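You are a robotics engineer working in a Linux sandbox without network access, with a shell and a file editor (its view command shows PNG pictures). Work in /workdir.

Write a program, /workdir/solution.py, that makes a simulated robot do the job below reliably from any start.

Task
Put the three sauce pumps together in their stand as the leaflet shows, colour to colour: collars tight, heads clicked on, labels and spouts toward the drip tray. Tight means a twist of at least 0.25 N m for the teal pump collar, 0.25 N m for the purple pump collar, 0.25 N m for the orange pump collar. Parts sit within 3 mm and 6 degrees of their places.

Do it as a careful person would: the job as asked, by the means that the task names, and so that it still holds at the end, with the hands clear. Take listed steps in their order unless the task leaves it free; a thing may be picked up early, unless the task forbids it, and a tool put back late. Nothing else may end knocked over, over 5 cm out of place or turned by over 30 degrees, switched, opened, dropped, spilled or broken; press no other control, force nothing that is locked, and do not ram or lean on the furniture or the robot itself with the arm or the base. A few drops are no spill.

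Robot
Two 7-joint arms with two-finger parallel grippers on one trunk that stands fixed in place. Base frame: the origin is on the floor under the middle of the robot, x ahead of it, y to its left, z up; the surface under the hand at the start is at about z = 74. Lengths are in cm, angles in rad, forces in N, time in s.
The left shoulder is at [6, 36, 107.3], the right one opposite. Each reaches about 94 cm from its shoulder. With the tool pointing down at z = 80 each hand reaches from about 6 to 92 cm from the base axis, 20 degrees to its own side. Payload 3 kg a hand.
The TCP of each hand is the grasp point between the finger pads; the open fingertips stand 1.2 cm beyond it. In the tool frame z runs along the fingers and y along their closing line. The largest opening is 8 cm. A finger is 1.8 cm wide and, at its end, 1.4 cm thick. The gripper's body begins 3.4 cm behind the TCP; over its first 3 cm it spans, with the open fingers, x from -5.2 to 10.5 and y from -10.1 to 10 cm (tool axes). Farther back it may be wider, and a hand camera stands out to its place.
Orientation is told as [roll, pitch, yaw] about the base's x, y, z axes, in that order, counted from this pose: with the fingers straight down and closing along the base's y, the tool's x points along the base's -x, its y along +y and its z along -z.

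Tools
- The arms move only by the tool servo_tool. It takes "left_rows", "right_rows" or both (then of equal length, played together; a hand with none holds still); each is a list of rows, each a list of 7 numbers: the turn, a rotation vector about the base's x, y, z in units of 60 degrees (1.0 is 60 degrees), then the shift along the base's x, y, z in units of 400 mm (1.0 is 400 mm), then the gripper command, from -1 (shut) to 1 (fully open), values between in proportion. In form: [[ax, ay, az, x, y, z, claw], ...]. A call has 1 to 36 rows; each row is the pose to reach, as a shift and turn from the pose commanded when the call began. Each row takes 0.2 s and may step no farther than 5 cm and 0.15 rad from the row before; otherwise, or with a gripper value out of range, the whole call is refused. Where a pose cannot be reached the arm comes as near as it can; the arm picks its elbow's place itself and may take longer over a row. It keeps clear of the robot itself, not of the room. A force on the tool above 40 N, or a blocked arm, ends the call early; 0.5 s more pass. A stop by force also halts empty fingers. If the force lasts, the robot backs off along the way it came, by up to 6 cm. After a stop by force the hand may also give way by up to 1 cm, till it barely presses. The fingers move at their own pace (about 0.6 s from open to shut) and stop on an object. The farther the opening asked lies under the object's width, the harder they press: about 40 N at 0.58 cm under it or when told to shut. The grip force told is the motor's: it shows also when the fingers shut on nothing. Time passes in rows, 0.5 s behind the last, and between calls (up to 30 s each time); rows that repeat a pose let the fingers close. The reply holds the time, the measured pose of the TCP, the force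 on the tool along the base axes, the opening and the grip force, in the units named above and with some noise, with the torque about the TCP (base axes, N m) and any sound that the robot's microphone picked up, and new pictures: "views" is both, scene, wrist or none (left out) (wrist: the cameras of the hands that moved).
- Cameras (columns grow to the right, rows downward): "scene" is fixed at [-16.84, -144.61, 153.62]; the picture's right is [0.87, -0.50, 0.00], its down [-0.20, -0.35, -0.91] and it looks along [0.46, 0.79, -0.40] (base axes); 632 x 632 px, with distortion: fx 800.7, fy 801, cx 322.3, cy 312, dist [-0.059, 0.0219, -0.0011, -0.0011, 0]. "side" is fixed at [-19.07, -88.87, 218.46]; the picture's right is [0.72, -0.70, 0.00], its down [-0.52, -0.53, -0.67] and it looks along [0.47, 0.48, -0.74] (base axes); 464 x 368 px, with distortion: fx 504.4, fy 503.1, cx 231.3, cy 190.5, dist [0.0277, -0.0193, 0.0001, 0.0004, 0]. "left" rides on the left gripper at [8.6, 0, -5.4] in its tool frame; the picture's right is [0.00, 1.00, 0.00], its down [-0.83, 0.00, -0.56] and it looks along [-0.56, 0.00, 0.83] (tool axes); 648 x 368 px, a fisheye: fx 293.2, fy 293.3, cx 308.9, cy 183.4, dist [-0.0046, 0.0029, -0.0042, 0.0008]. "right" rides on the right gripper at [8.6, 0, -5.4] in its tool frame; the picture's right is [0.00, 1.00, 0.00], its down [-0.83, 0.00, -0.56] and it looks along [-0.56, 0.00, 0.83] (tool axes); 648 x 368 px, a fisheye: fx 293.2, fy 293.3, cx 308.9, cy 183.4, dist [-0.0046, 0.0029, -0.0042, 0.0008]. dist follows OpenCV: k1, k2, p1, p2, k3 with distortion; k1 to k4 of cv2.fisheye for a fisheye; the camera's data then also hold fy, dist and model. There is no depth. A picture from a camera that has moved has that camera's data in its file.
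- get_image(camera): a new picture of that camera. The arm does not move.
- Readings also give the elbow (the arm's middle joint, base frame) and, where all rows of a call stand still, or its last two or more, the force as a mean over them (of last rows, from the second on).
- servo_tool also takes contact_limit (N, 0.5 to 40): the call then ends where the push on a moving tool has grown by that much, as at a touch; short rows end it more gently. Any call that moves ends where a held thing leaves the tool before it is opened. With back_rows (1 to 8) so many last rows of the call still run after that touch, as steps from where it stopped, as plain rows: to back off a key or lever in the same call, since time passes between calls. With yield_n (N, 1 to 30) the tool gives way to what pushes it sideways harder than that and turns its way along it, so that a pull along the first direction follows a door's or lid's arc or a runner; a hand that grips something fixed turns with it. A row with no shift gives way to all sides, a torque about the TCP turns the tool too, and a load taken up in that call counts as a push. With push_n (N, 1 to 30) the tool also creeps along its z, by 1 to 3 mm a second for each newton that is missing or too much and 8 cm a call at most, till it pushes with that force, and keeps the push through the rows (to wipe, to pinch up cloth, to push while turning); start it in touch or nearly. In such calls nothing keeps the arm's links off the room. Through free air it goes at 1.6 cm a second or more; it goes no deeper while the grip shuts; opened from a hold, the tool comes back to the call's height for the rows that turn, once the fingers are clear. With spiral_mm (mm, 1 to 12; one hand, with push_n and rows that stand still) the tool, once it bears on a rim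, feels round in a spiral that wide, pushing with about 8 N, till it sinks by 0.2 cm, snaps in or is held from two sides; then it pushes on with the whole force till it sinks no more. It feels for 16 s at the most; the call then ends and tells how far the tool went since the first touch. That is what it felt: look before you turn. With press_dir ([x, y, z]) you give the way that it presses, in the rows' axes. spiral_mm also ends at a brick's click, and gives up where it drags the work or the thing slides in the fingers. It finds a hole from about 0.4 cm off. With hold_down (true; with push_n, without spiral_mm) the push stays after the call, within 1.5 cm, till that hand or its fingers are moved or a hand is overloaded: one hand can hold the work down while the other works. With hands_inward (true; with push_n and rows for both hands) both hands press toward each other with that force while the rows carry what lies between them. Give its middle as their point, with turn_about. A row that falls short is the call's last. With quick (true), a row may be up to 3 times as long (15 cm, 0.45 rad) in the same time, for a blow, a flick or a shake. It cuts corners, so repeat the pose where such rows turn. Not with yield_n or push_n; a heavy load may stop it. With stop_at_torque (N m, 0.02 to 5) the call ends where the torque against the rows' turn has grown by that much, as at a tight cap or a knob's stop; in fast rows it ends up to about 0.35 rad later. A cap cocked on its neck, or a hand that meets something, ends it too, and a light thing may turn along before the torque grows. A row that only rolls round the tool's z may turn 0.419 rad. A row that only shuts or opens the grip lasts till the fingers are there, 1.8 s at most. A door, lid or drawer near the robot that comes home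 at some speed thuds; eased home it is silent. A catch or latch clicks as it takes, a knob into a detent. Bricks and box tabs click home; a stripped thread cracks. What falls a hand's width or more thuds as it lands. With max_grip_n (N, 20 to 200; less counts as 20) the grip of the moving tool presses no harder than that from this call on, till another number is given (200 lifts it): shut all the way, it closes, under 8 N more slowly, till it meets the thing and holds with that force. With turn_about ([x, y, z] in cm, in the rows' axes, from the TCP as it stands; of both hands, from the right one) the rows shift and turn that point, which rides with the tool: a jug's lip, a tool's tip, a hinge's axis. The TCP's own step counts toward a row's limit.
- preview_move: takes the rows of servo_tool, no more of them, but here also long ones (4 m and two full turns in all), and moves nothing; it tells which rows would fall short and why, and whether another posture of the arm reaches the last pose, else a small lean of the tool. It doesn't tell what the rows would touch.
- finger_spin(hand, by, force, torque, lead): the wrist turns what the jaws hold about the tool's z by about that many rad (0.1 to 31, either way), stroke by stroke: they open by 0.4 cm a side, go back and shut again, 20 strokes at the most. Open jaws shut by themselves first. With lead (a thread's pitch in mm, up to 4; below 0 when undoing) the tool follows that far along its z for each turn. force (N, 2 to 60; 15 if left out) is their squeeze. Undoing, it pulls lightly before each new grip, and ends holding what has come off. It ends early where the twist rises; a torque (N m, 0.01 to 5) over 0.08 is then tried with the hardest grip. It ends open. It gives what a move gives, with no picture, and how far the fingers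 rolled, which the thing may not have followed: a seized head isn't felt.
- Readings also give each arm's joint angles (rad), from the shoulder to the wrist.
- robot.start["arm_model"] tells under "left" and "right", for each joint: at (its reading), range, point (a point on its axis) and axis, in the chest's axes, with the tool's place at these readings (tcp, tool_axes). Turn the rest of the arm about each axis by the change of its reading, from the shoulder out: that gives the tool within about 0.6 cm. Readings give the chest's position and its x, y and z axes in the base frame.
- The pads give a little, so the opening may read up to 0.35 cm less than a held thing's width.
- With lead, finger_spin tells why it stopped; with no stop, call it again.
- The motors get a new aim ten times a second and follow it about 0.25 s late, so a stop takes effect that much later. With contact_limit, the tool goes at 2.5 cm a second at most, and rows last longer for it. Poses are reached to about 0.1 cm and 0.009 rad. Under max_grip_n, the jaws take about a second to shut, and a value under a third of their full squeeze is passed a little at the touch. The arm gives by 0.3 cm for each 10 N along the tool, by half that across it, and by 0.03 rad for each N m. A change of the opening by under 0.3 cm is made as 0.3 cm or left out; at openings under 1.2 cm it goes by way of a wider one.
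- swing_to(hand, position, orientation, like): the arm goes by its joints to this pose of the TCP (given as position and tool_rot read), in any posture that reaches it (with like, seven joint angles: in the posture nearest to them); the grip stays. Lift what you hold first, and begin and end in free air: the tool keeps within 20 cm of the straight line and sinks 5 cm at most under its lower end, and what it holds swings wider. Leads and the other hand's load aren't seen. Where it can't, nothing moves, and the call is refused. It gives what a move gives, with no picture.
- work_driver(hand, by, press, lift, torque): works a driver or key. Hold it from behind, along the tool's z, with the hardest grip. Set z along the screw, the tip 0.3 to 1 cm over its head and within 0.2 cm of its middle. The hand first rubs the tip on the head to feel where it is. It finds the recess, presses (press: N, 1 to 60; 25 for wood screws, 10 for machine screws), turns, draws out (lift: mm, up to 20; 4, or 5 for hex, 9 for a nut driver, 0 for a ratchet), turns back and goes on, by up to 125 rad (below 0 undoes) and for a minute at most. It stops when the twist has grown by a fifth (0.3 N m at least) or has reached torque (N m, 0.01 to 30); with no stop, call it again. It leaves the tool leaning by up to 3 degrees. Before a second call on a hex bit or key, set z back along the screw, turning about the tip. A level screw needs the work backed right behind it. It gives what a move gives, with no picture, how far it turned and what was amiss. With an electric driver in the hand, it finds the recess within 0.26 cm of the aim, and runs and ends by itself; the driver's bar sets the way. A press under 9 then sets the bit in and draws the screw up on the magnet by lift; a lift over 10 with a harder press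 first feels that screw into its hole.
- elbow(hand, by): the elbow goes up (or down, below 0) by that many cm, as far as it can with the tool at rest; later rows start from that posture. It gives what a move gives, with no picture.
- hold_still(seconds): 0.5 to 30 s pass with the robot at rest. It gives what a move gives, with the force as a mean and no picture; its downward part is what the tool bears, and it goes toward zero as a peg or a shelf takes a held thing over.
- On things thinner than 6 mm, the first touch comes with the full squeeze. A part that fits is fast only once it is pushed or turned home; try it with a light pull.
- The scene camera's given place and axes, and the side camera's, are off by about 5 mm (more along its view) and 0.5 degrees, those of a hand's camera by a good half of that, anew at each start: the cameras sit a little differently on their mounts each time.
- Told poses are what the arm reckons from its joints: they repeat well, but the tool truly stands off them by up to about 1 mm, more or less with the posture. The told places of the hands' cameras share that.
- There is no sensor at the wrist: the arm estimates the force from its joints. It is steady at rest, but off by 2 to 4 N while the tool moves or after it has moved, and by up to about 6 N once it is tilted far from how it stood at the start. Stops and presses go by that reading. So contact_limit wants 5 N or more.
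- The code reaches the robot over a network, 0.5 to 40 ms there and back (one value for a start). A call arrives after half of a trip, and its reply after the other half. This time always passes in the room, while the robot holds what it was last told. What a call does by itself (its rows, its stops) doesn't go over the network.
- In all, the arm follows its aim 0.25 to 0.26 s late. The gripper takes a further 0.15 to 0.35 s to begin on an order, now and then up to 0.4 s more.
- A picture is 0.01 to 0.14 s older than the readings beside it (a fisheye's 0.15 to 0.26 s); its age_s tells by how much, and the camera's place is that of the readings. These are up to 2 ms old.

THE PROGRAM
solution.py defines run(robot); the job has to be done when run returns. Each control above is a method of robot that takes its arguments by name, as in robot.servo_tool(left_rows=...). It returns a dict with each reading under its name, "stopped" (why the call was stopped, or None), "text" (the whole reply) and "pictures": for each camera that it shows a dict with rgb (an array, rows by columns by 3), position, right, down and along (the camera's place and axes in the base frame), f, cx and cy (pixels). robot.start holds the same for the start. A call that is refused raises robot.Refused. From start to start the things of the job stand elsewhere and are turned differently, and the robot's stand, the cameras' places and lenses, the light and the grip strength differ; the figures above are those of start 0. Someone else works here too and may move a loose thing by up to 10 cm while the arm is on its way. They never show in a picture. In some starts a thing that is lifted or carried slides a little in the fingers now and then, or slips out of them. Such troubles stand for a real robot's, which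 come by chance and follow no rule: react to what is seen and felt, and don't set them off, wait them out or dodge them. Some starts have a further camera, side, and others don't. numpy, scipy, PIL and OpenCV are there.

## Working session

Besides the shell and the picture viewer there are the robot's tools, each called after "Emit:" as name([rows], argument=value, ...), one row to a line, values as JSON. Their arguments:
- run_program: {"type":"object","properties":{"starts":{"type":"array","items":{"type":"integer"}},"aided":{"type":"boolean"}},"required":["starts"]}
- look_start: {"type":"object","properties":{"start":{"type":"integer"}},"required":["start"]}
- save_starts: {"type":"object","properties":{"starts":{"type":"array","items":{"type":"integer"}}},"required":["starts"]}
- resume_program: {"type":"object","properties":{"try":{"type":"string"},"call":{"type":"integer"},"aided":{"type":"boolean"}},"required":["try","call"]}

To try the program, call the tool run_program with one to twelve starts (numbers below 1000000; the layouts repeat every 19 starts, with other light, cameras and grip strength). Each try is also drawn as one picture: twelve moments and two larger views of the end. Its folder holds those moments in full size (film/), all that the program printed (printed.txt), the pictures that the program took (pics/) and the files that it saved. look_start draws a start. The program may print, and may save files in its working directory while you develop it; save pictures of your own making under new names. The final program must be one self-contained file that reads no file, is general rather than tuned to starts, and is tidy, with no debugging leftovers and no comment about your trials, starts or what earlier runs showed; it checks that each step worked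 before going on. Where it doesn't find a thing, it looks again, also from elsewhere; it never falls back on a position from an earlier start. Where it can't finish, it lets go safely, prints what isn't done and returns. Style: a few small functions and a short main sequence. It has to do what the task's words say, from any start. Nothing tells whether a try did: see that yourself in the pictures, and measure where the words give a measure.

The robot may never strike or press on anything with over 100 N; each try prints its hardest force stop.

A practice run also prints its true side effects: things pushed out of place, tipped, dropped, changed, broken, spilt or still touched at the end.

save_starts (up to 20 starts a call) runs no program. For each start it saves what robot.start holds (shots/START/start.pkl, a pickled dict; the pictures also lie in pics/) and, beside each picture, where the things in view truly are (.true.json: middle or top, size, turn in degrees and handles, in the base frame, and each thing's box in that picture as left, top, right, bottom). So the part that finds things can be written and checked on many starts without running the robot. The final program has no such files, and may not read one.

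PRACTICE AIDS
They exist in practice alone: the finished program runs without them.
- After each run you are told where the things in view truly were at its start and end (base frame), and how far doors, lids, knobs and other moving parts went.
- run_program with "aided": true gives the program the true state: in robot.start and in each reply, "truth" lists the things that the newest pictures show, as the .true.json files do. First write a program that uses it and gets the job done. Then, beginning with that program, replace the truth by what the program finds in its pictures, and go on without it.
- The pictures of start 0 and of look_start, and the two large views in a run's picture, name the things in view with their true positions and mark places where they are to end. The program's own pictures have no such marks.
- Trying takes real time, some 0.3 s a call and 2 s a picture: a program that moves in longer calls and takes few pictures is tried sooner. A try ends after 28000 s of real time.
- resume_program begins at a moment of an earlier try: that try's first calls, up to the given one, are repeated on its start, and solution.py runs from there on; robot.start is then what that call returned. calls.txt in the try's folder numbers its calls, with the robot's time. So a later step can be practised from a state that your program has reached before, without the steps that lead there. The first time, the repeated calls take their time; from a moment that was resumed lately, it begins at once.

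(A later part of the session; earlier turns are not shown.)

```bash
cd /workdir && cat src/a_geometry.py src/b_vision.py
```

```text
"""Assemble three sauce pumps in their stand: tray, bottles, tubes, collars, heads.

Every thing is a set of convex pieces.  Its pose is found by fitting their outline to the pictures of the
hand cameras, and the same pieces keep the hands clear of it.  Lengths are in cm, poses are 4 x 4 matrices.
"""
import itertools
from collections import namedtuple

import cv2
import numpy as np
from scipy import ndimage
from scipy.spatial import ConvexHull
from scipy.spatial.transform import Rotation

TABLE = 74.0
BOARD, RACK_TOP = 1.2, 11.2            # over the table
CRUISE = TABLE + 18.7               # hands and loads travel above this height
CAMERA = np.array([8.6, 0, -5.4])   # in the tool's axes
HOME_JOINTS = [-.27, -.4, 0, 2.55, 0, 1, -.28]
WRIST_BACK = 20.7                   # from the TCP to the wrist's centre
TWIST = 0.45                        # N m, well over what counts as tight
POCKET_Y = {'orange': -8.5, 'purple': 0.0, 'teal': 8.5}
COLOURS = tuple(POCKET_Y)
SEAT_Z = {'tray': 1.0, 'bottle': 1.0, 'tube': 11.8, 'collar': 10.4, 'head': 14.5}     # in the leaflet's order
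ENTRY = {'tray': 1.7, 'bottle': 2.0, 'tube': 8.8, 'collar': 5.4, 'head': 1.3}         # above the seat, where it first meets it
SNUG = {'tray': .14, 'bottle': .28, 'tube': .28, 'collar': .28, 'head': .28}          # above the seat, at which it counts as in
REST = {'collar': .7, 'head': .87}                                                    # above the seat, till it is fastened
SYMMETRY = {'tray': 180, 'bottle': 360, 'tube': 15, 'collar': 15, 'head': 360}        # degrees


# ---------------------------------------------------------------- poses

def shift(x=0.0, y=0.0, z=0.0):
    pose = np.eye(4)
    pose[:3, 3] = x, y, z
    return pose


def spin(vector):
    pose = np.eye(4)
    pose[:3, :3] = cv2.Rodrigues(np.asarray(vector, float))[0]
    return pose


def turn(axes, *degrees):
    """Turns about the named axes, each about the axis as the turns before have left it."""
    pose = np.eye(4)
    for axis, angle in zip(axes, degrees):
        pose = pose @ spin(np.eye(3)['xyz'.index(axis)] * np.radians(angle))
    return pose


def tool(yaw=0.0, pitch=0.0):
    """A hand with its fingers down; pitch points them away from the camera's side."""
    return turn('zy', yaw, 180 - pitch)


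def inverse(pose):
    return np.linalg.inv(pose)


def carry(pose, points):
    return np.asarray(points) @ pose[:3, :3].T + pose[:3, 3]


def rotvec(matrix):
    return Rotation.from_matrix(matrix[:3, :3]).as_rotvec()


def nudged(pose, step):
    """The pose shifted by step[:3] and turned about its origin by step[3:], in its own axes."""
    return pose @ shift(*step[:3]) @ spin(step[3:6])


def offset(start, end):
    """The step that nudges start to end."""
    between = inverse(start) @ end
    return np.r_[between[:3, 3], rotvec(between)]


def tilt(pose):
    return np.degrees(np.arccos(np.clip(pose[2, 2], -1, 1)))


def heading(pose):
    return np.degrees(np.arctan2(pose[1, 0] - pose[0, 1], pose[0, 0] + pose[1, 1]))


def levelled(pose):
    return shift(*pose[:3, 3]) @ turn('z', heading(pose))


def backed(pose, way, lead=3.0):
    """Where a hand is that far before the pose: it comes straight down, and for the lead along its fingers."""
    return shift(z=max(way - lead, 0)) @ pose @ shift(z=-min(way, lead))


def first(pair):
    return pair[0]


def unit(vectors):
    return vectors / (np.linalg.norm(vectors, axis=-1, keepdims=True) + 1e-12)


def spread(cm, degrees):
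    """Expected errors along and about a thing's own axes, as one vector."""
    return np.r_[np.broadcast_to(cm, 3), np.radians(np.broadcast_to(degrees, 3))]


# ---------------------------------------------------------------- shapes
# A thing's origin is the middle of its foot; its label or spout faces -x.

def box(xs, ys, zs):
    return np.array(list(itertools.product(xs, ys, zs)), float)


def ring(z, radius, half_x=0.0, half_y=0.0):
    """A circle, or a rectangle with corners of that radius."""
    angles = np.radians(np.arange(7.5, 360, 15))
    x, y = np.cos(angles), np.sin(angles)
    return np.c_[radius * x + np.sign(x) * max(half_x - radius, 0),
                 radius * y + np.sign(y) * max(half_y - radius, 0), np.full(len(x), z)]


def rod(low, high, radius):
    return np.r_[ring(low, radius), ring(high, radius)]


def pipe(start, end, radius):
    """A rod between two points of the x-z plane."""
    dx, dz = np.subtract(end, start)
    place = shift(start[0], 0, start[1]) @ turn('y', np.degrees(np.arctan2(dx, dz)))
    return carry(place, rod(0, np.hypot(dx, dz), radius))


BOTTLE = [np.r_[ring(0, .6, 2.3, 2.3), ring(.4, .6, 2.56, 2.56), ring(8.6, .6, 2.56, 2.56), ring(9.2, .6, 2, 2)],
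          rod(9.2, 10.8, 1.46)]
LABEL = box([-2.6, -2.58], [-1.87, 1.87], [3.52, 8.0])
BOSS = [rod(0, .2, 1.4), rod(.2, 2, .65)]
STEM = rod(2, 4, .39)
DIP = [rod(-2.7, 0, .85), rod(-8.8, -2.7, .3)]
COLLAR = [rod(0, 2, 1.97)]
COLLAR_HOLE, COLLAR_MOUTH, OVER = ring(2, .78), ring(0, 1.62), shift(z=2) @ turn('x', 180)
HEAD = [rod(0, 1.2, .87), rod(1.2, 2.6, 1.3), pipe((-1, 1.98), (-5.05, 1.85), .38), pipe((-4.9, 1.9), (-5.75, 1.25), .36)]
TRAY = [np.r_[ring(0, .5, 2.35, 11), ring(1.6, .5, 2.35, 11)]]
TRAY_RIM, TRAY_FLOOR = ring(1.52, .45, 2.33, 10.98), ring(.28, .3, 2.09, 10.74)
STAND = [box([-6.9, 6.9], [-12.5, 12.5], [0, 1.4]), box([-1, 6.9], [-12.5, 12.5], [0, 3])]
STAND_TOP = [box([-6.9, -1], [-12.5, 12.5], [1.43]), box([-1], [-12.5, 12.5], [1.43, 3]), box([-1, 6.9], [-12.5, 12.5], [3])]
POCKETS = [box([.35, 5.8], [y - 2.7, y + 2.7], [3]) for y in POCKET_Y.values()]
STAND_LABELS = {c: [box([-1.02, .27], [y - 2.73, y + 2.73], [2.2, 3.02])] for c, y in POCKET_Y.items()}
RACK = [box([-1.7, 1.7], [-12.2, 12.2], [-1, 0]), box([-1.7, 1.7], [-12.2, -11], [-10, 0]),
        box([-1.7, 1.7], [11, 12.2], [-10, 0])]
PARTS_BOARD = [box([-25.1, 4], [-12.1, 12.1], [-RACK_TOP, BOARD - RACK_TOP])]     # from the top of its rack
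LEAFLET = [np.r_[box([16.5, 40], [-26, 26], [0]), box([32, 40], [-26, 26], [27])]]
FINGER = [box([-.9, .9], [0, 1.4], [-.6, 1.2]), np.r_[box([-.9, .9], [0, 1.4], [-.6]), box([-1.05, 1.05], [.3, 2.6], [-2.2, -3.4])]]
PALM = [np.r_[box([-2.1, 2.1], [-10.2, 10.2], [-3.4, -10.3]), box([-3.2, 3.2], [-3, 3], [-8, -10.3])],
        box([-5.2, -2], [-1.6, 1.6], [-4.3, -8]), box([2, 9], [-.6, .6], [-6.2, -9.8]),
        carry(shift(*CAMERA) @ turn('y', -34), box([-1.25, 1.25], [-1.25, 1.25], [0, -2.5]))]
WRIST = [rod(-27, -10.3, 4.7), box([-3.5, 3.5], [-10, 10], [-11, -15.5])]


def fingers(width):
    return [(piece + [0, width / 2, 0]) * [1, side, 1] for piece in FINGER for side in (1, -1)]


class Solid:
    """Convex pieces that tell how far points lie outside them."""

    def __init__(self, pieces):
        self.pieces = pieces
        self.planes = [np.unique(ConvexHull(piece).equations.round(4), axis=0) for piece in pieces]
        self.corners = np.concatenate(pieces)
        self.low, self.high = self.corners.min(0), self.corners.max(0)

    def distance(self, points):
        return np.min([(points @ planes[:, :3].T + planes[:, 3]).max(1) for planes in self.planes], axis=0)

    def lattice(self, step, margin=0.0):
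        axes = [np.linspace(a - margin, b + margin, int((b - a + 2 * margin) / step) + 2) for a, b in zip(self.low, self.high)]
        return box(*axes)


SOLIDS = {kind: Solid(pieces) for kind, pieces in dict(
    stand=STAND, rack=RACK, board=PARTS_BOARD, leaflet=LEAFLET, tray=TRAY, bottle=BOTTLE, tube=BOSS + [STEM] + DIP,
    collar=COLLAR, head=HEAD).items()}


class Thing:
    def __init__(self, kind, colour=None, pose=None):
        self.kind, self.colour, self.pose = kind, colour, pose
        self.solid = SOLIDS[kind]
        self.views = []                 # the pictures that show it where it is now
        self.labelled = False           # whether it is known on which side a bottle's label is
        self.fastened = False           # whether a collar has come tight, or a head has clicked on
        self.staged = False             # whether it has been put where it is easy to get at
        self.seated = False

    def __str__(self):
        return f'{self.colour} {self.kind}' if self.colour else self.kind

    @property
    def middle(self):
        return carry(self.pose, (self.solid.low + self.solid.high) / 2)

    @property
    def toppled(self):
        return self.pose is not None and tilt(self.pose) > 55

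    def looks(self, rough=False):
        """For each picture channel: its name, the pieces whose outline shows in it, and any that stand before them."""
        if self.kind == 'stand':
            return [('white', STAND_TOP), *STAND_LABELS.items()] if rough else [('grey', STAND_TOP), ('grey', POCKETS)]
        if self.kind == 'tray':
            return [('lines', [TRAY_RIM]), ('lines', [TRAY_FLOOR])]
        if self.kind == 'bottle':
            return [('glass', BOTTLE)] + ([(self.colour, [LABEL])] if self.colour and not rough else [])
        if self.kind == 'tube':
            return [(self.colour, BOSS, STEM), ('grey', [STEM])] + ([('grey', DIP)] if self.toppled else [])
        return [(self.colour, self.solid.pieces)]


# ---------------------------------------------------------------- pictures

def glassiness(warm, green):
    """A bottle shows by its label, by its green tinge, and by paling the wood behind it."""
    label = cv2.morphologyEx(np.uint8((green < -.045) | (warm > .68)), cv2.MORPH_OPEN, np.ones((2, 2)))
    label = cv2.morphologyEx(label, cv2.MORPH_CLOSE, np.ones((7, 7)))
    veil = np.clip((.39 - warm) / .1, 0, 1)
    tinge = np.clip((green + .015 * warm - .002) / .033, -.5, 1.4) * veil
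    pale = cv2.morphologyEx(np.minimum(veil, np.clip((warm - .09) / .08, 0, 1)), cv2.MORPH_OPEN, np.ones((5, 5)))
    return cv2.GaussianBlur(np.where(label, 1, np.minimum(tinge * (1 - pale) + pale, 1.4)), (0, 0), 1.3)


class View:
    """One picture of a hand's fisheye camera."""

    def __init__(self, picture, arm):
        self.arm, self.tool = arm, arm.pose.copy()
        u, _, vt = np.linalg.svd(np.array([picture['right'], picture['down'], picture['along']], float).T)
        self.told = shift(*picture['position'])
        self.told[:3, :3] = u @ vt
        self.focal = np.array([picture['f'], picture['fy']])
        self.middle = np.array([picture['cx'], picture['cy']])
        self.lens = np.r_[picture['dist'][::-1], 1.0]
        self.rgb = np.asarray(picture['rgb'])
        self.channels = {}
        self.free = self.free_part(arm.width)

    @property
    def pose(self):
        return self.told @ self.arm.mount

    def project(self, points):
        pose = self.pose
        local = (points - pose[:3, 3]) @ pose[:3, :3]
        radius = np.hypot(local[..., 0], local[..., 1]) + 1e-9
        angle = np.minimum(np.arctan2(radius, local[..., 2]), 1.6)
        return local[..., :2] * (angle * np.polyval(self.lens, angle ** 2) / radius)[..., None] * self.focal + self.middle

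    def free_part(self, width):
        """1 where the picture shows the room, 0 on the hand itself and outside the lens's circle."""
        free = np.zeros(self.rgb.shape[:2], np.uint8)
        cv2.circle(free, tuple(int(v) for v in self.middle), int(1.07 * self.focal[0]), 1, -1)
        palm = [np.r_[box([-2.2, 2.2], [y, y + 2], [-3.4]), box([-3, 3], [y, y + 2], [-6])] for y in range(-10, 10, 2)]
        for piece in fingers(width) + palm:
            cv2.fillConvexPoly(free, cv2.convexHull(self.project(carry(self.tool, piece)).astype(np.int32)), 0)
        return cv2.erode(free, np.ones((9, 9), np.uint8), borderValue=0).astype(np.float32)

    def tints(self):
        """Warmth and greenness, freed of the camera's colour cast by way of the wooden table."""
        red, green, blue = cv2.split(np.log(cv2.GaussianBlur(self.rgb.astype(np.float32), (0, 0), .8) + 5))
        warm, greenish = red - blue, green - .6 * red - .4 * blue
        wood = (self.free > 0) & (warm > .25) & (warm < .7) & (abs(greenish) < .1)
        if wood.sum() < 2000:
            return warm, greenish - .02
        return warm - np.median(warm[wood]) + .44, greenish - np.median(greenish[wood])

    def channel(self, name):
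        """How much each pixel looks like the named stuff, from 0 to 1."""
        if name not in self.channels:
            warm, green = self.tints()
            logs = np.log(cv2.GaussianBlur(self.rgb.astype(np.float32), (0, 0), .6) + 10)
            if name == 'glass':
                value = glassiness(warm, green)
            elif name == 'white':
                value = np.minimum((.4 - abs(warm)) / .2, (logs.mean(2) - np.median(logs.mean(2)[self.free > 0]) - .1) / .3)
            elif name == 'lines':
                slope = np.sqrt(sum(cv2.Sobel(logs, -1, k, 1 - k) ** 2 for k in (0, 1)).mean(2)) / 8
                slope = cv2.GaussianBlur(slope, (0, 0), 1)
                value = np.tanh((slope - np.percentile(slope[self.free > 0], 30)) / .16)
            else:
                value = {'teal': np.minimum((green - .02) / .25, (-warm - 1.1 * green + .05) / .15),
                         'purple': (-green - .04) / .26, 'orange': (warm - .5) / .45,
                         'pale': (.38 - warm) / .15, 'grey': (logs.mean(2) - 2.5) / 3.1}[name]
            self.channels[name] = np.clip(value, 0, 1).astype(np.float32)
        return self.channels[name]

    def sample(self, name, points):
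        """The channel's values at these points, and which of them are in sight."""
        pixels = self.project(points).astype(np.float32).reshape(-1, points.shape[-2], 2)
        values, seen = (cv2.remap(image, pixels, None, cv2.INTER_LINEAR).reshape(points.shape[:-1])
                        for image in (self.channel(name), self.free))
        return values, seen > .99


def outline(pieces, before, pose, view, spacing=5.0):
    """Points on the pieces' common outline as the camera sees it, and the outward step of one pixel at each."""
    eye = view.pose[:3, 3]
    rays = [carry(pose, piece) - eye for piece in pieces + before]
    ahead = unit(unit(np.concatenate(rays)).mean(0))
    right = unit(np.cross(ahead, [.36, .48, .8]))
    plane = np.array([right, np.cross(ahead, right)]).T
    hulls = []
    for ray in rays:
        flat = ray @ plane / np.maximum(ray @ ahead, 1e-3)[:, None]
        corners = ray[cv2.convexHull(flat.astype(np.float32), returnPoints=False)[:, 0]]
        following = np.roll(corners, -1, 0)
        hulls.append((corners, following, unit(np.cross(following, corners))))
    points, normals = [], []
    for k, (corners, following, outward) in enumerate(hulls[:len(pieces)]):
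        ends = np.r_[0, np.cumsum(np.linalg.norm(unit(following) - unit(corners), axis=1))] * view.focal[0]
        where = np.interp(np.arange(spacing / 2, ends[-1], spacing), ends, np.arange(len(ends)))
        side = where.astype(int)
        ray = corners[side] + (where - side)[:, None] * (following - corners)[side]
        shows = np.ones(len(ray), bool)
        for other in hulls[:k] + hulls[k + 1:]:
            shows &= ((unit(ray) + outward[side] * 1.5 / view.focal[0]) @ other[2].T).max(1) > 0
        points.append(ray[shows])
        normals.append(outward[side][shows])
    points, normals = np.concatenate(points), np.concatenate(normals)
    return points + eye, normals * np.linalg.norm(points, axis=1, keepdims=True) / view.focal[0]


def faces(pose, view):
    """Whether the camera sees the front of a bottle's label."""
    return unit(carry(inverse(pose), view.pose[:3, 3]) - LABEL.mean(0))[0] < -.2


def edges(looks, pose, view, reach):
    """Outline points, their normals per pixel, how far out the picture's edge lies, and how clear it is."""
    found = []
    steps = np.arange(-reach - 2, reach + 3.0)
    for name, pieces, *before in looks:
        points, normals = outline(pieces, before, pose, view)
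        if not len(points) or pieces[0] is LABEL and not faces(pose, view):
            continue
        values, seen = view.sample(name, points[:, None] + steps[:, None] * normals[:, None])
        if name == 'glass':
            values = ndimage.uniform_filter1d(values, 3, axis=0)
        fall = values[:, :-2] - values[:, 2:]
        fall = {'lines': 1.5 * (values[:, 1:-1] - values.min(1, keepdims=True)), 'grey': np.minimum(abs(fall) * 6, 1.5),
                'glass': fall * 2.5}.get(name, fall * 1.7)
        fall = fall * (seen[:, :-2] & seen[:, 2:])
        best = (fall * np.exp(-(steps[1:-1] / (reach + 1)) ** 2))[:, 1:-1].argmax(1) + 1
        before, peak, after = (fall[np.arange(len(best)), best + k] for k in (-1, 0, 1))
        fine = np.clip((after - before) / (2 * np.maximum(2 * peak - before - after, 1e-3)), -1, 1)
        keep = seen[:, reach:reach + 5].all(1)
        found.append(np.c_[points, normals / (normals ** 2).sum(1, keepdims=True), steps[best + 1] + fine,
                           np.clip(peak, 0, 1)][keep])
    found = np.concatenate(found or [np.zeros((0, 8))])
    return found[:, :3], found[:, 3:6], found[:, 6], found[:, 7]


def levers(frame, points, normals):
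    """How many pixels the outline moves outward for each part of a nudge of that frame."""
    axes = frame[:3, :3]
    return np.c_[normals @ axes, np.cross(points - frame[:3, 3], normals) @ axes]


def robust_step(slopes, misses, weights, known, doubt, scale):
    """Least squares with a prior, in which edges that lie far off count little."""
    step = np.zeros(slopes.shape[1])
    for k in range(3):
        weighted = slopes.T * weights / (1 + ((misses - slopes @ step) / (scale * (2 if k == 0 else 1))) ** 2)
        step = np.linalg.solve(weighted @ slopes + np.diag(doubt ** -2), weighted @ misses + known / doubt ** 2)
    return step


def fit(looks, pose, views, doubt, reaches=(8, 8, 5, 3, 2, 2), pivot=None, trust=.25, bleed=.25):
    """The pose near the given one whose outline lies best on the pictures' edges.

    The doubt is told in the thing's own axes, or in those of the pivot.
    """
    frame = guess = pose if pivot is None else pivot
    inside = inverse(frame) @ pose
    for reach in reaches:
        points, normals, misses, weights = map(np.concatenate, zip(*(edges(looks, frame @ inside, v, reach) for v in views)))
        slopes = np.c_[levers(frame, points, normals), np.ones(len(points))]
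        frame = nudged(frame, robust_step(slopes, misses, trust * weights ** 2, np.r_[offset(frame, guess), 0],
                                          np.r_[doubt, bleed], reach / 2.5))
    return frame @ inside


def support(looks, pose, views):
    """The share of the outline in sight that lies on a clear edge."""
    _, _, misses, weights = map(np.concatenate, zip(*(edges(looks, pose, view, 3) for view in views)))
    return float((np.minimum(weights * 2, 1) * np.exp(-(misses / 2) ** 4)).sum() / (len(misses) + 5))


def calibrate(stand, arm, views):
    """Fit the camera's seat on its mount, together with the stand's place as this arm reckons it."""
    pose, doubt = stand.pose, np.r_[spread([3, 3, .05], [.1, .1, 5]), spread(.5, .6), .25]
    for reach in (12, 12, 8, 5, 3, 2, 2, 2):
        rows = []
        for view in views:
            points, normals, misses, weights = edges(stand.looks(rough=reach > 3), pose, view, reach)
            rows.append(np.c_[levers(pose, points, normals), -levers(view.pose, points, normals), np.ones(len(points)),
                              misses, weights ** 2 / 4])
        rows = np.concatenate(rows)
        known = np.r_[offset(pose, stand.pose), offset(arm.mount, np.eye(4)), 0]
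        step = robust_step(rows[:, :-2], rows[:, -2], rows[:, -1], known, doubt, reach / 2.5)
        pose, arm.mount = nudged(pose, step[:6]), nudged(arm.mount, step[6:12])
    return pose
```

```bash
cd /workdir && cat src/c_search.py src/d_arm.py
```

```text
# ---------------------------------------------------------------- searching

class Volume:
    """How much each cell of a box of space looks like one stuff, over all the pictures that show it."""

    def __init__(self, views, name, low, high, step):
        self.low, self.step, self.taken = np.asarray(low, float), step, []
        axes = [np.arange(a, b, step) for a, b in zip(low, high)]
        self.points = np.stack(np.meshgrid(*axes, indexing='ij'), -1)
        total, count = 0.0, 0.0
        for view in views:
            values, seen = view.sample(name, self.points.reshape(len(axes[0]), -1, 3))
            total, count = total + values * seen, count + seen
        self.cells = (total / (np.maximum(count, min(3, len(views))) + .3)).reshape(self.points.shape[:3])

    def erase(self, thing, margin):
        local = carry(inverse(thing.pose), self.points)
        near = ((local > thing.solid.low - margin) & (local < thing.solid.high + margin)).all(-1)
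        near[near] = thing.solid.distance(local[near]) < margin
        self.cells[near] = 0
        self.taken.append(thing)

    def vacant(self, points):
        """Whether the points lie, for the most part, outside the things that are known already."""
        return all((t.solid.distance(carry(inverse(t.pose), points)) < 0).mean() < .25 for t in self.taken)

    def match(self, solid, probes, weights, turns, size, count, highest):
        """Poses that fill the cells well, best first; their lowest point is at most that high over the table."""
        blob = ndimage.gaussian_filter(self.cells, size / self.step, mode='nearest')
        blob -= .8 * ndimage.gaussian_filter(blob, np.array([2, 2, 0]) * size / self.step, mode='nearest')
        places = np.array(np.unravel_index(np.argsort(-blob, axis=None)[:12 * count], blob.shape)).T
        middle = probes[weights > 0].mean(0)
        pad = int(np.linalg.norm(probes - middle, axis=1).max() / self.step) + 2
        cells = np.pad(self.cells, pad)
        strides = np.array(cells.strides) // cells.itemsize
        found = []
        for index, turned in enumerate(turns):
            lowest = self.low[2] + places[:, 2] * self.step + carry(turned, solid.corners - middle)[:, 2].min() - TABLE
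            chosen = places[(lowest > -1) & (lowest < highest)][:count]
            reach = np.rint(carry(turned, probes - middle) / self.step).astype(int) @ strides
            scores = cells.ravel()[((chosen + pad) @ strides)[:, None] + reach] @ weights
            found.append(np.c_[scores, np.full(len(chosen), index), self.low + chosen * self.step])
        found = np.concatenate(found)
        return (shift(*row[2:]) @ turns[int(row[1])] @ shift(*-middle) for row in found[np.argsort(-found[:, 0])[:20000]])


def probes_of(solid, step, skin, level=None):
    """Points inside a shape, which count for it, and points in a shell around it, which count against it."""
    points = solid.lattice(step, 2 * skin)
    if level:
        points[:, 2] = level
    distance = solid.distance(points)
    inside, around = points[distance < 0], points[(distance > skin) & (distance < 2 * skin)]
    inside, around = (p[np.random.default_rng(0).permutation(len(p))[:120]] for p in (inside, around))
    return np.r_[inside, around], np.r_[np.full(len(inside), 1 / len(inside)), np.full(len(around), -.7 / len(around))]


def tipped(tilts, rolls):
    """Turns that tip a thing over each way by each tilt, rolled about its own axis."""
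    return [turn('zyz', a, t, r) for t in tilts for a in range(0, 360, 12 if t > 45 else 40) for r in rolls]


RIM_PROBES = np.r_[box([-2.3, 2.3], np.arange(-10, 10.1, 1), [1.4]), box(np.arange(-2, 2.1, .5), [-11, 11], [1.4])]
SEARCH = {  # cell size, probes with their weights, upright headings, other turns, blur and number of the places tried
    'stand': (.7, probes_of(SOLIDS['stand'], 1, 1, 1.3), range(0, 360, 5), [], 4, 3000),
    'tray': (.4, (RIM_PROBES, np.full(len(RIM_PROBES), 1 / len(RIM_PROBES))), range(0, 180, 3),
             [turn('zxy', a, *t) for a in range(0, 180, 3) for t in ((-6, 0), (6, 0), (0, -14), (0, 14))], 2.5, 9000),
    'bottle': (.7, probes_of(SOLIDS['bottle'], .7, .7), range(0, 90, 10), tipped((5, 30, 65, 90), (0, 45)), 2, 1500),
    'collar': (.4, probes_of(SOLIDS['collar'], .35, .5), [0], tipped((5, 30, 60, 90), [0]), .8, 500),
    'head': (.35, probes_of(SOLIDS['head'], .25, .5), range(0, 360, 6), tipped((90,), (90, 270)) + tipped((10, 170), (0, 180)), 1, 900),
    'tube': (.35, probes_of(Solid(BOSS), .2, .4), [0], tipped((5, 45, 90), [0]), .5, 600)}


def distinct(poses, solid, count):
    """The first few poses that differ in the space they fill, and no more than three about any one place."""
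    chosen, marks, middle = [], solid.corners[::5], solid.corners.mean(0)
    places, reach = np.zeros((0, 3)), .35 * (solid.high - solid.low).max()
    for pose in poses:
        near = np.flatnonzero(np.linalg.norm(places - carry(pose, middle), axis=1) < reach)
        if len(near) < 3 and all(solid.distance(carry(inverse(chosen[k]) @ pose, marks)).max() > .7 for k in near):
            chosen.append(pose)
            places = np.r_[places, [carry(pose, middle)]]
            if len(chosen) == count:
                break
    return chosen


def rested(thing, pose):
    """The pose set flat on the floor that it is near, and how it is then free to move; None if it is not near one."""
    axis = np.abs(pose[2, :3]).argmax()
    up = pose[:3, axis] * np.sign(pose[2, axis])
    flat = pose.copy()
    flat[:3, :3] = spin(unit(np.cross(up, [0, 0, 1])) * np.arccos(min(up[2], 1)))[:3, :3] @ pose[:3, :3]
    middle = thing.solid.corners.mean(0)
    flat[:3, 3] += carry(pose, middle) - carry(flat, middle)
    gaps = [floor - carry(flat, thing.solid.corners)[:, 2].min() for floor in (TABLE, TABLE + BOARD)]
    if thing.kind == 'tube':
        gaps = [TABLE + RACK_TOP - flat[2, 3]]
    gap = min(gaps, key=abs)
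    if up[2] > .95 and abs(gap) < .9 and (axis == 2 or thing.kind == 'bottle'):
        level = np.arange(3) == axis
        return shift(z=gap) @ flat, spread(np.where(level, .01, 1), np.where(level, 20, .1))


def refine(thing, pose, views, rough=False, reaches=(8, 5, 3, 2, 2)):
    """The support and pose of the best fit nearby; lying flat on a floor is the likelier."""
    looks = Thing(thing.kind, thing.colour, pose).looks(rough)
    free = fit(looks, pose, views, spread(1, 15), reaches)
    found = [(support(looks, free, views) - .04, free)]
    resting = rested(thing, free) or rested(thing, pose)
    if resting:
        flat = fit(looks, resting[0], views, resting[1], reaches)
        found.append((support(looks, flat, views), flat))
    return max(found, key=first)


def variants(thing, pose):
    """Poses that a fit may have mistaken for this one."""
    middle = shift(*(thing.solid.low + thing.solid.high) / 2)
    turns = [turn(axis, angle) for axis in 'xy' for angle in (-9, 9)] + [shift(z=-.4), shift(z=.4)]
    turns += {'bottle': [turn('z', 30), turn('z', -30)] + [shift(z=z) @ turn('x', 180) for z in (-1, -2.2)],
              'stand': [turn('z', 180)]}.get(thing.kind, [])
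    lying = [shift(*carry(pose, [0, 0, .6])) @ turn('zy', yaw, 85) @ shift(z=-.6) for yaw in range(0, 360, 20) if thing.kind == 'tube']
    return [pose @ middle @ t @ inverse(middle) for t in turns] + lying


def search(thing, views, low, high, others):
    """The support and pose of the thing's best match in that box of space."""
    step, (probes, weights), headings, other_turns, size, places = SEARCH[thing.kind]
    volume = Volume(views, thing.looks(True)[0][0], low, high, step)
    for other in others:
        volume.erase(other, .6)
    highest = 3.3 if thing.kind in ('stand', 'tray', 'bottle') else 20
    poses = [pose for turns, count in (([turn('z', a) for a in headings], 8), (other_turns, 9)) if turns
             for pose in distinct(volume.match(thing.solid, probes, weights, turns, size, places, highest), thing.solid, count)]
    found = [refine(thing, pose, views, True, (12, 8, 8, 5, 3, 2)) for pose in poses]
    for count in (3, 1, 0):
        found = [pair for pair in found if volume.vacant(carry(pair[1], probes[weights > 0]))] or [(0, shift(*low))]
        found.sort(key=first, reverse=True)
        if tilt(found[0][1]) < 1 and found[0][0] > .6:
            break
        places = [carry(pose, probes[weights > 0].mean(0)) for _, pose in found]
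        leaders = [pose for k, (_, pose) in enumerate(found) if all(np.linalg.norm(places[k] - p) > 3 for p in places[:k])]
        found += [refine(thing, variant, views, True) for pose in leaders[:count] for variant in variants(thing, pose)]
    return found[0]


def right_way_up(pose, views):
    """A collar's pose, turned over if need be: its top has the small hole, and its foot the wide mouth."""
    def shown(pose):
        return sum(support([('grey', [rim])], pose, [view]) for rim, side in ((COLLAR_HOLE, 1), (COLLAR_MOUTH, -1))
                   for view in views if side * unit(carry(inverse(pose), view.pose[:3, 3]))[2] > .35)
    return max(pose, pose @ OVER, key=shown)


def read_label(pose, views):
    """For a bottle: how well a label shows, its colour, and the pose turned so that the label faces -x."""
    found = [(0.0, None, pose)]
    patch = box([-2.62], np.linspace(-1.6, 1.6, 7), np.linspace(3.6, 7.6, 9))
    for quarter in range(0, 360, 90):
        turned = pose @ turn('z', quarter)
        for colour in COLOURS:
            samples = [view.sample(colour, carry(turned, patch)[None]) for view in views if faces(turned, view)]
            shown = sum(np.minimum(values * 2.5, 1)[seen].sum() for values, seen in samples)
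            found.append((shown / (sum(seen.sum() for _, seen in samples) + 15), colour, turned))
    return max(found, key=first)


# ---------------------------------------------------------------- arms

class Trouble(Exception):
    """A step did not go as planned."""


def skin(pieces, step):
    """Points all over the faces of convex pieces."""
    weights = np.array([(u, v, 40 - u - v) for u in range(41) for v in range(41 - u)]) / 40
    points = np.concatenate([weights @ face for piece in pieces for face in piece[ConvexHull(piece).simplices]])
    points = np.r_[np.concatenate(pieces), points]
    return points[np.unique(np.rint(points / step), axis=0, return_index=True)[1]]


FINGER_SKIN = skin(FINGER, .5)
BODY_SKIN = np.r_[skin(PALM, .8), skin(WRIST, 1.6)]


def hand_skin(opening):
    finger = FINGER_SKIN + [0, opening / 2, 0]
    return np.r_[finger, finger * [1, -1, 1], BODY_SKIN]


def clearance(points, things, most=2.0, floor=TABLE):
    """How far the points keep from the table and from these things, counted up to `most`."""
    least = min(most, points[:, 2].min() - floor)
    for thing in things:
        local = carry(inverse(thing.pose), points)
        near = local[((local > thing.solid.low - least) & (local < thing.solid.high + least)).all(1)]
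        if len(near):
            least = min(least, thing.solid.distance(near).min())
        if least <= 0:
            break
    return least


class Load:
    """A part in a hand."""

    def __init__(self, part, grasp, hold, width):
        self.part, self.grasp, self.width = part, grasp, width
        self.hold = hold                # its pose in the tool's axes
        self.origin = part.pose         # where it was taken from


class Arm:
    def __init__(self, robot, name):
        self.robot, self.name, self.side = robot, name, 1 if name == 'left' else -1
        self.shoulder = np.array([6, 36 * self.side, 107.3])
        self.home = shift(45, 48 * self.side, 105) @ tool()
        self.mount = np.eye(4)          # the camera's true seat, from its told one
        self.stand = None               # the stand's pose as this arm reckons it
        self.opening = 8.0              # the opening asked of the fingers
        self.lead = 3.0                 # how far it has to back off along its fingers before it goes up
        self.missed = []                # poses that the arm has failed to get to
        self.load = None
        self.read(robot.start)

    def read(self, reply):
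        self.pose = shift(*reply[self.name + '_position']) @ turn('zyx', *np.degrees(reply[self.name + '_tool_rot'][::-1])) @ tool()
        self.width = reply[self.name + '_gripper_width']
        self.force = np.array(reply[self.name + '_ft_force'])
        self.swivel = reply[self.name + '_joint angles'][2]
        return reply

    def look(self):
        return View(self.robot.get_image(camera=self.name)['pictures'][self.name], self)

    def split(self, pose):
        """The tool's swing away from straight down, its yaw within the wrist's range, and the middle of that range."""
        up = -pose[:3, 2]
        swing = unit(np.array([-up[1], up[0], 0])) * np.arccos(np.clip(up[2], -1, 1))
        out = pose[:3, 3] + WRIST_BACK * up - self.shoulder
        middle = np.degrees(np.arctan2(out[1], out[0])) - 45 * self.side
        return swing, (heading(spin(-swing) @ pose @ tool()) - middle + 180) % 360 - 180 + middle, middle

    def spare(self, pose):
        """How many cm of reach the arm has left at this pose; below 0 it doesn't get there."""
        out = carry(pose, [0, 0, -WRIST_BACK]) - self.shoulder
        along = out @ pose[:3, 2]
        _, yaw, middle = self.split(pose)
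        bent_back = np.r_[unit(out[:2]), .55] @ pose[:3, 2]
        return min(71 - np.hypot(along, np.sqrt(out @ out - along ** 2) - 8.8), (152 - abs(yaw - middle)) / 5, 60 * (.56 - bent_back))

    def line(self, start, goal, step):
        """The poses from start to goal, one for each row."""
        (swing0, yaw0, _), (swing1, yaw1, _) = self.split(start), self.split(goal)
        way = goal[:3, 3] - start[:3, 3]
        angle = np.radians(abs(yaw1 - yaw0)) + np.linalg.norm(swing1 - swing0)
        count = int(max(np.linalg.norm(way) / step, angle / min(.12, step / 12))) + 1
        return [shift(*start[:3, 3] + t * way) @ spin(swing0 + t * (swing1 - swing0)) @ tool(yaw0 + t * (yaw1 - yaw0))
                for t in np.arange(1, count + 1) / count]

    def call(self, control, **arguments):
        """Use one of the robot's controls, and see that the load is still there afterwards."""
        try:
            reply = self.read(getattr(self.robot, control)(**arguments))
        except self.robot.Refused as refusal:
            raise Trouble(f'{self.name} arm: {refusal}') from None
        stopped = reply['stopped'] or ''
        if self.load and (self.width < self.load.width / 2 or 'left the tool' in stopped):
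            lost, self.load = self.load, None
            lost.part.pose = self.pose @ lost.hold
            raise Trouble(f'the {lost.part} slipped out of the fingers')
        if 'blocked' in stopped:
            self.missed.append(self.pose)
            raise Trouble(f'the {self.name} arm was blocked')
        return reply

    def servo(self, poses, **options):
        rows = [[*rotvec(pose @ inverse(self.pose)) / np.radians(60), *(pose - self.pose)[:3, 3] / 40, self.opening / 4 - 1]
                for pose in poses]
        return self.call('servo_tool', **{self.name + '_rows': rows}, views='none', **options)

    def follow(self, poses, **options):
        """Go through the poses in as many calls as it takes; tell what stopped the arm, if anything did."""
        while poses:
            turns = [np.linalg.norm(rotvec(pose @ inverse(self.pose))) > 2.8 for pose in poses[:36]]
            count = turns.index(True) if any(turns) else len(turns)
            stopped = self.servo(poses[:count], **options)['stopped']
            if stopped:
                return stopped
            miss = offset(self.pose, poses[count - 1])
            if not options and (np.linalg.norm(miss[:3]) > .3 or np.linalg.norm(miss[3:]) > .02):
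                self.servo(self.line(self.pose, poses[count - 1], 2) + [poses[count - 1]] * 2)
                miss = offset(self.pose, poses[count - 1])
                if np.linalg.norm(miss[:3]) > .5 or np.linalg.norm(miss[3:]) > .035:
                    self.missed.append(poses[count - 1])
                    raise Trouble(f'the {self.name} arm fell short')
            poses = poses[count:]

    def move(self, *goals, step=4.0):
        """Go through free air by straight lines, and come to rest."""
        poses = [self.pose]
        for goal in goals:
            poses += self.line(poses[-1], goal, step)
        stopped = self.follow(poses[1:] + poses[-1:] * 2)
        if stopped:
            raise Trouble(f'{self.name} arm: {stopped}')

    def feel(self, goal, limit, beyond=0.0, step=.3):
        """Go straight to the goal, or that far below it, till something pushes back; tell the height left."""
        stopped = self.follow(self.line(self.pose, shift(z=-beyond) @ goal, step), contact_limit=limit)
        log('   feel', round(self.pose[2, 3] - goal[2, 3], 2), self.force, (stopped or '')[:60])
        return self.pose[2, 3] - goal[2, 3]

    def lifted(self, pose):
        """The pose, raised as far as the hand and its load need to pass over everything."""
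        points = hand_skin(self.opening if self.load is None else self.width)
        if self.load:
            points = np.r_[points, carry(self.load.hold, self.load.part.solid.corners)]
        return shift(z=max(0, CRUISE - carry(pose, points)[:, 2].min())) @ pose

    def travel(self, goal):
        """Go up, across and down."""
        across = [self.lifted(pose) for pose in [self.pose] + self.line(self.pose, goal, 3.2)]
        if np.hypot(*(goal - self.pose)[:2, 3]) < 1 and np.linalg.norm(offset(self.pose, goal)[3:]) < .15:
            across = []
        self.move(*across, goal)

    def grip(self, opening, force=200):
        self.opening = min(opening, 8.0)
        self.servo([self.pose], max_grip_n=force)
```

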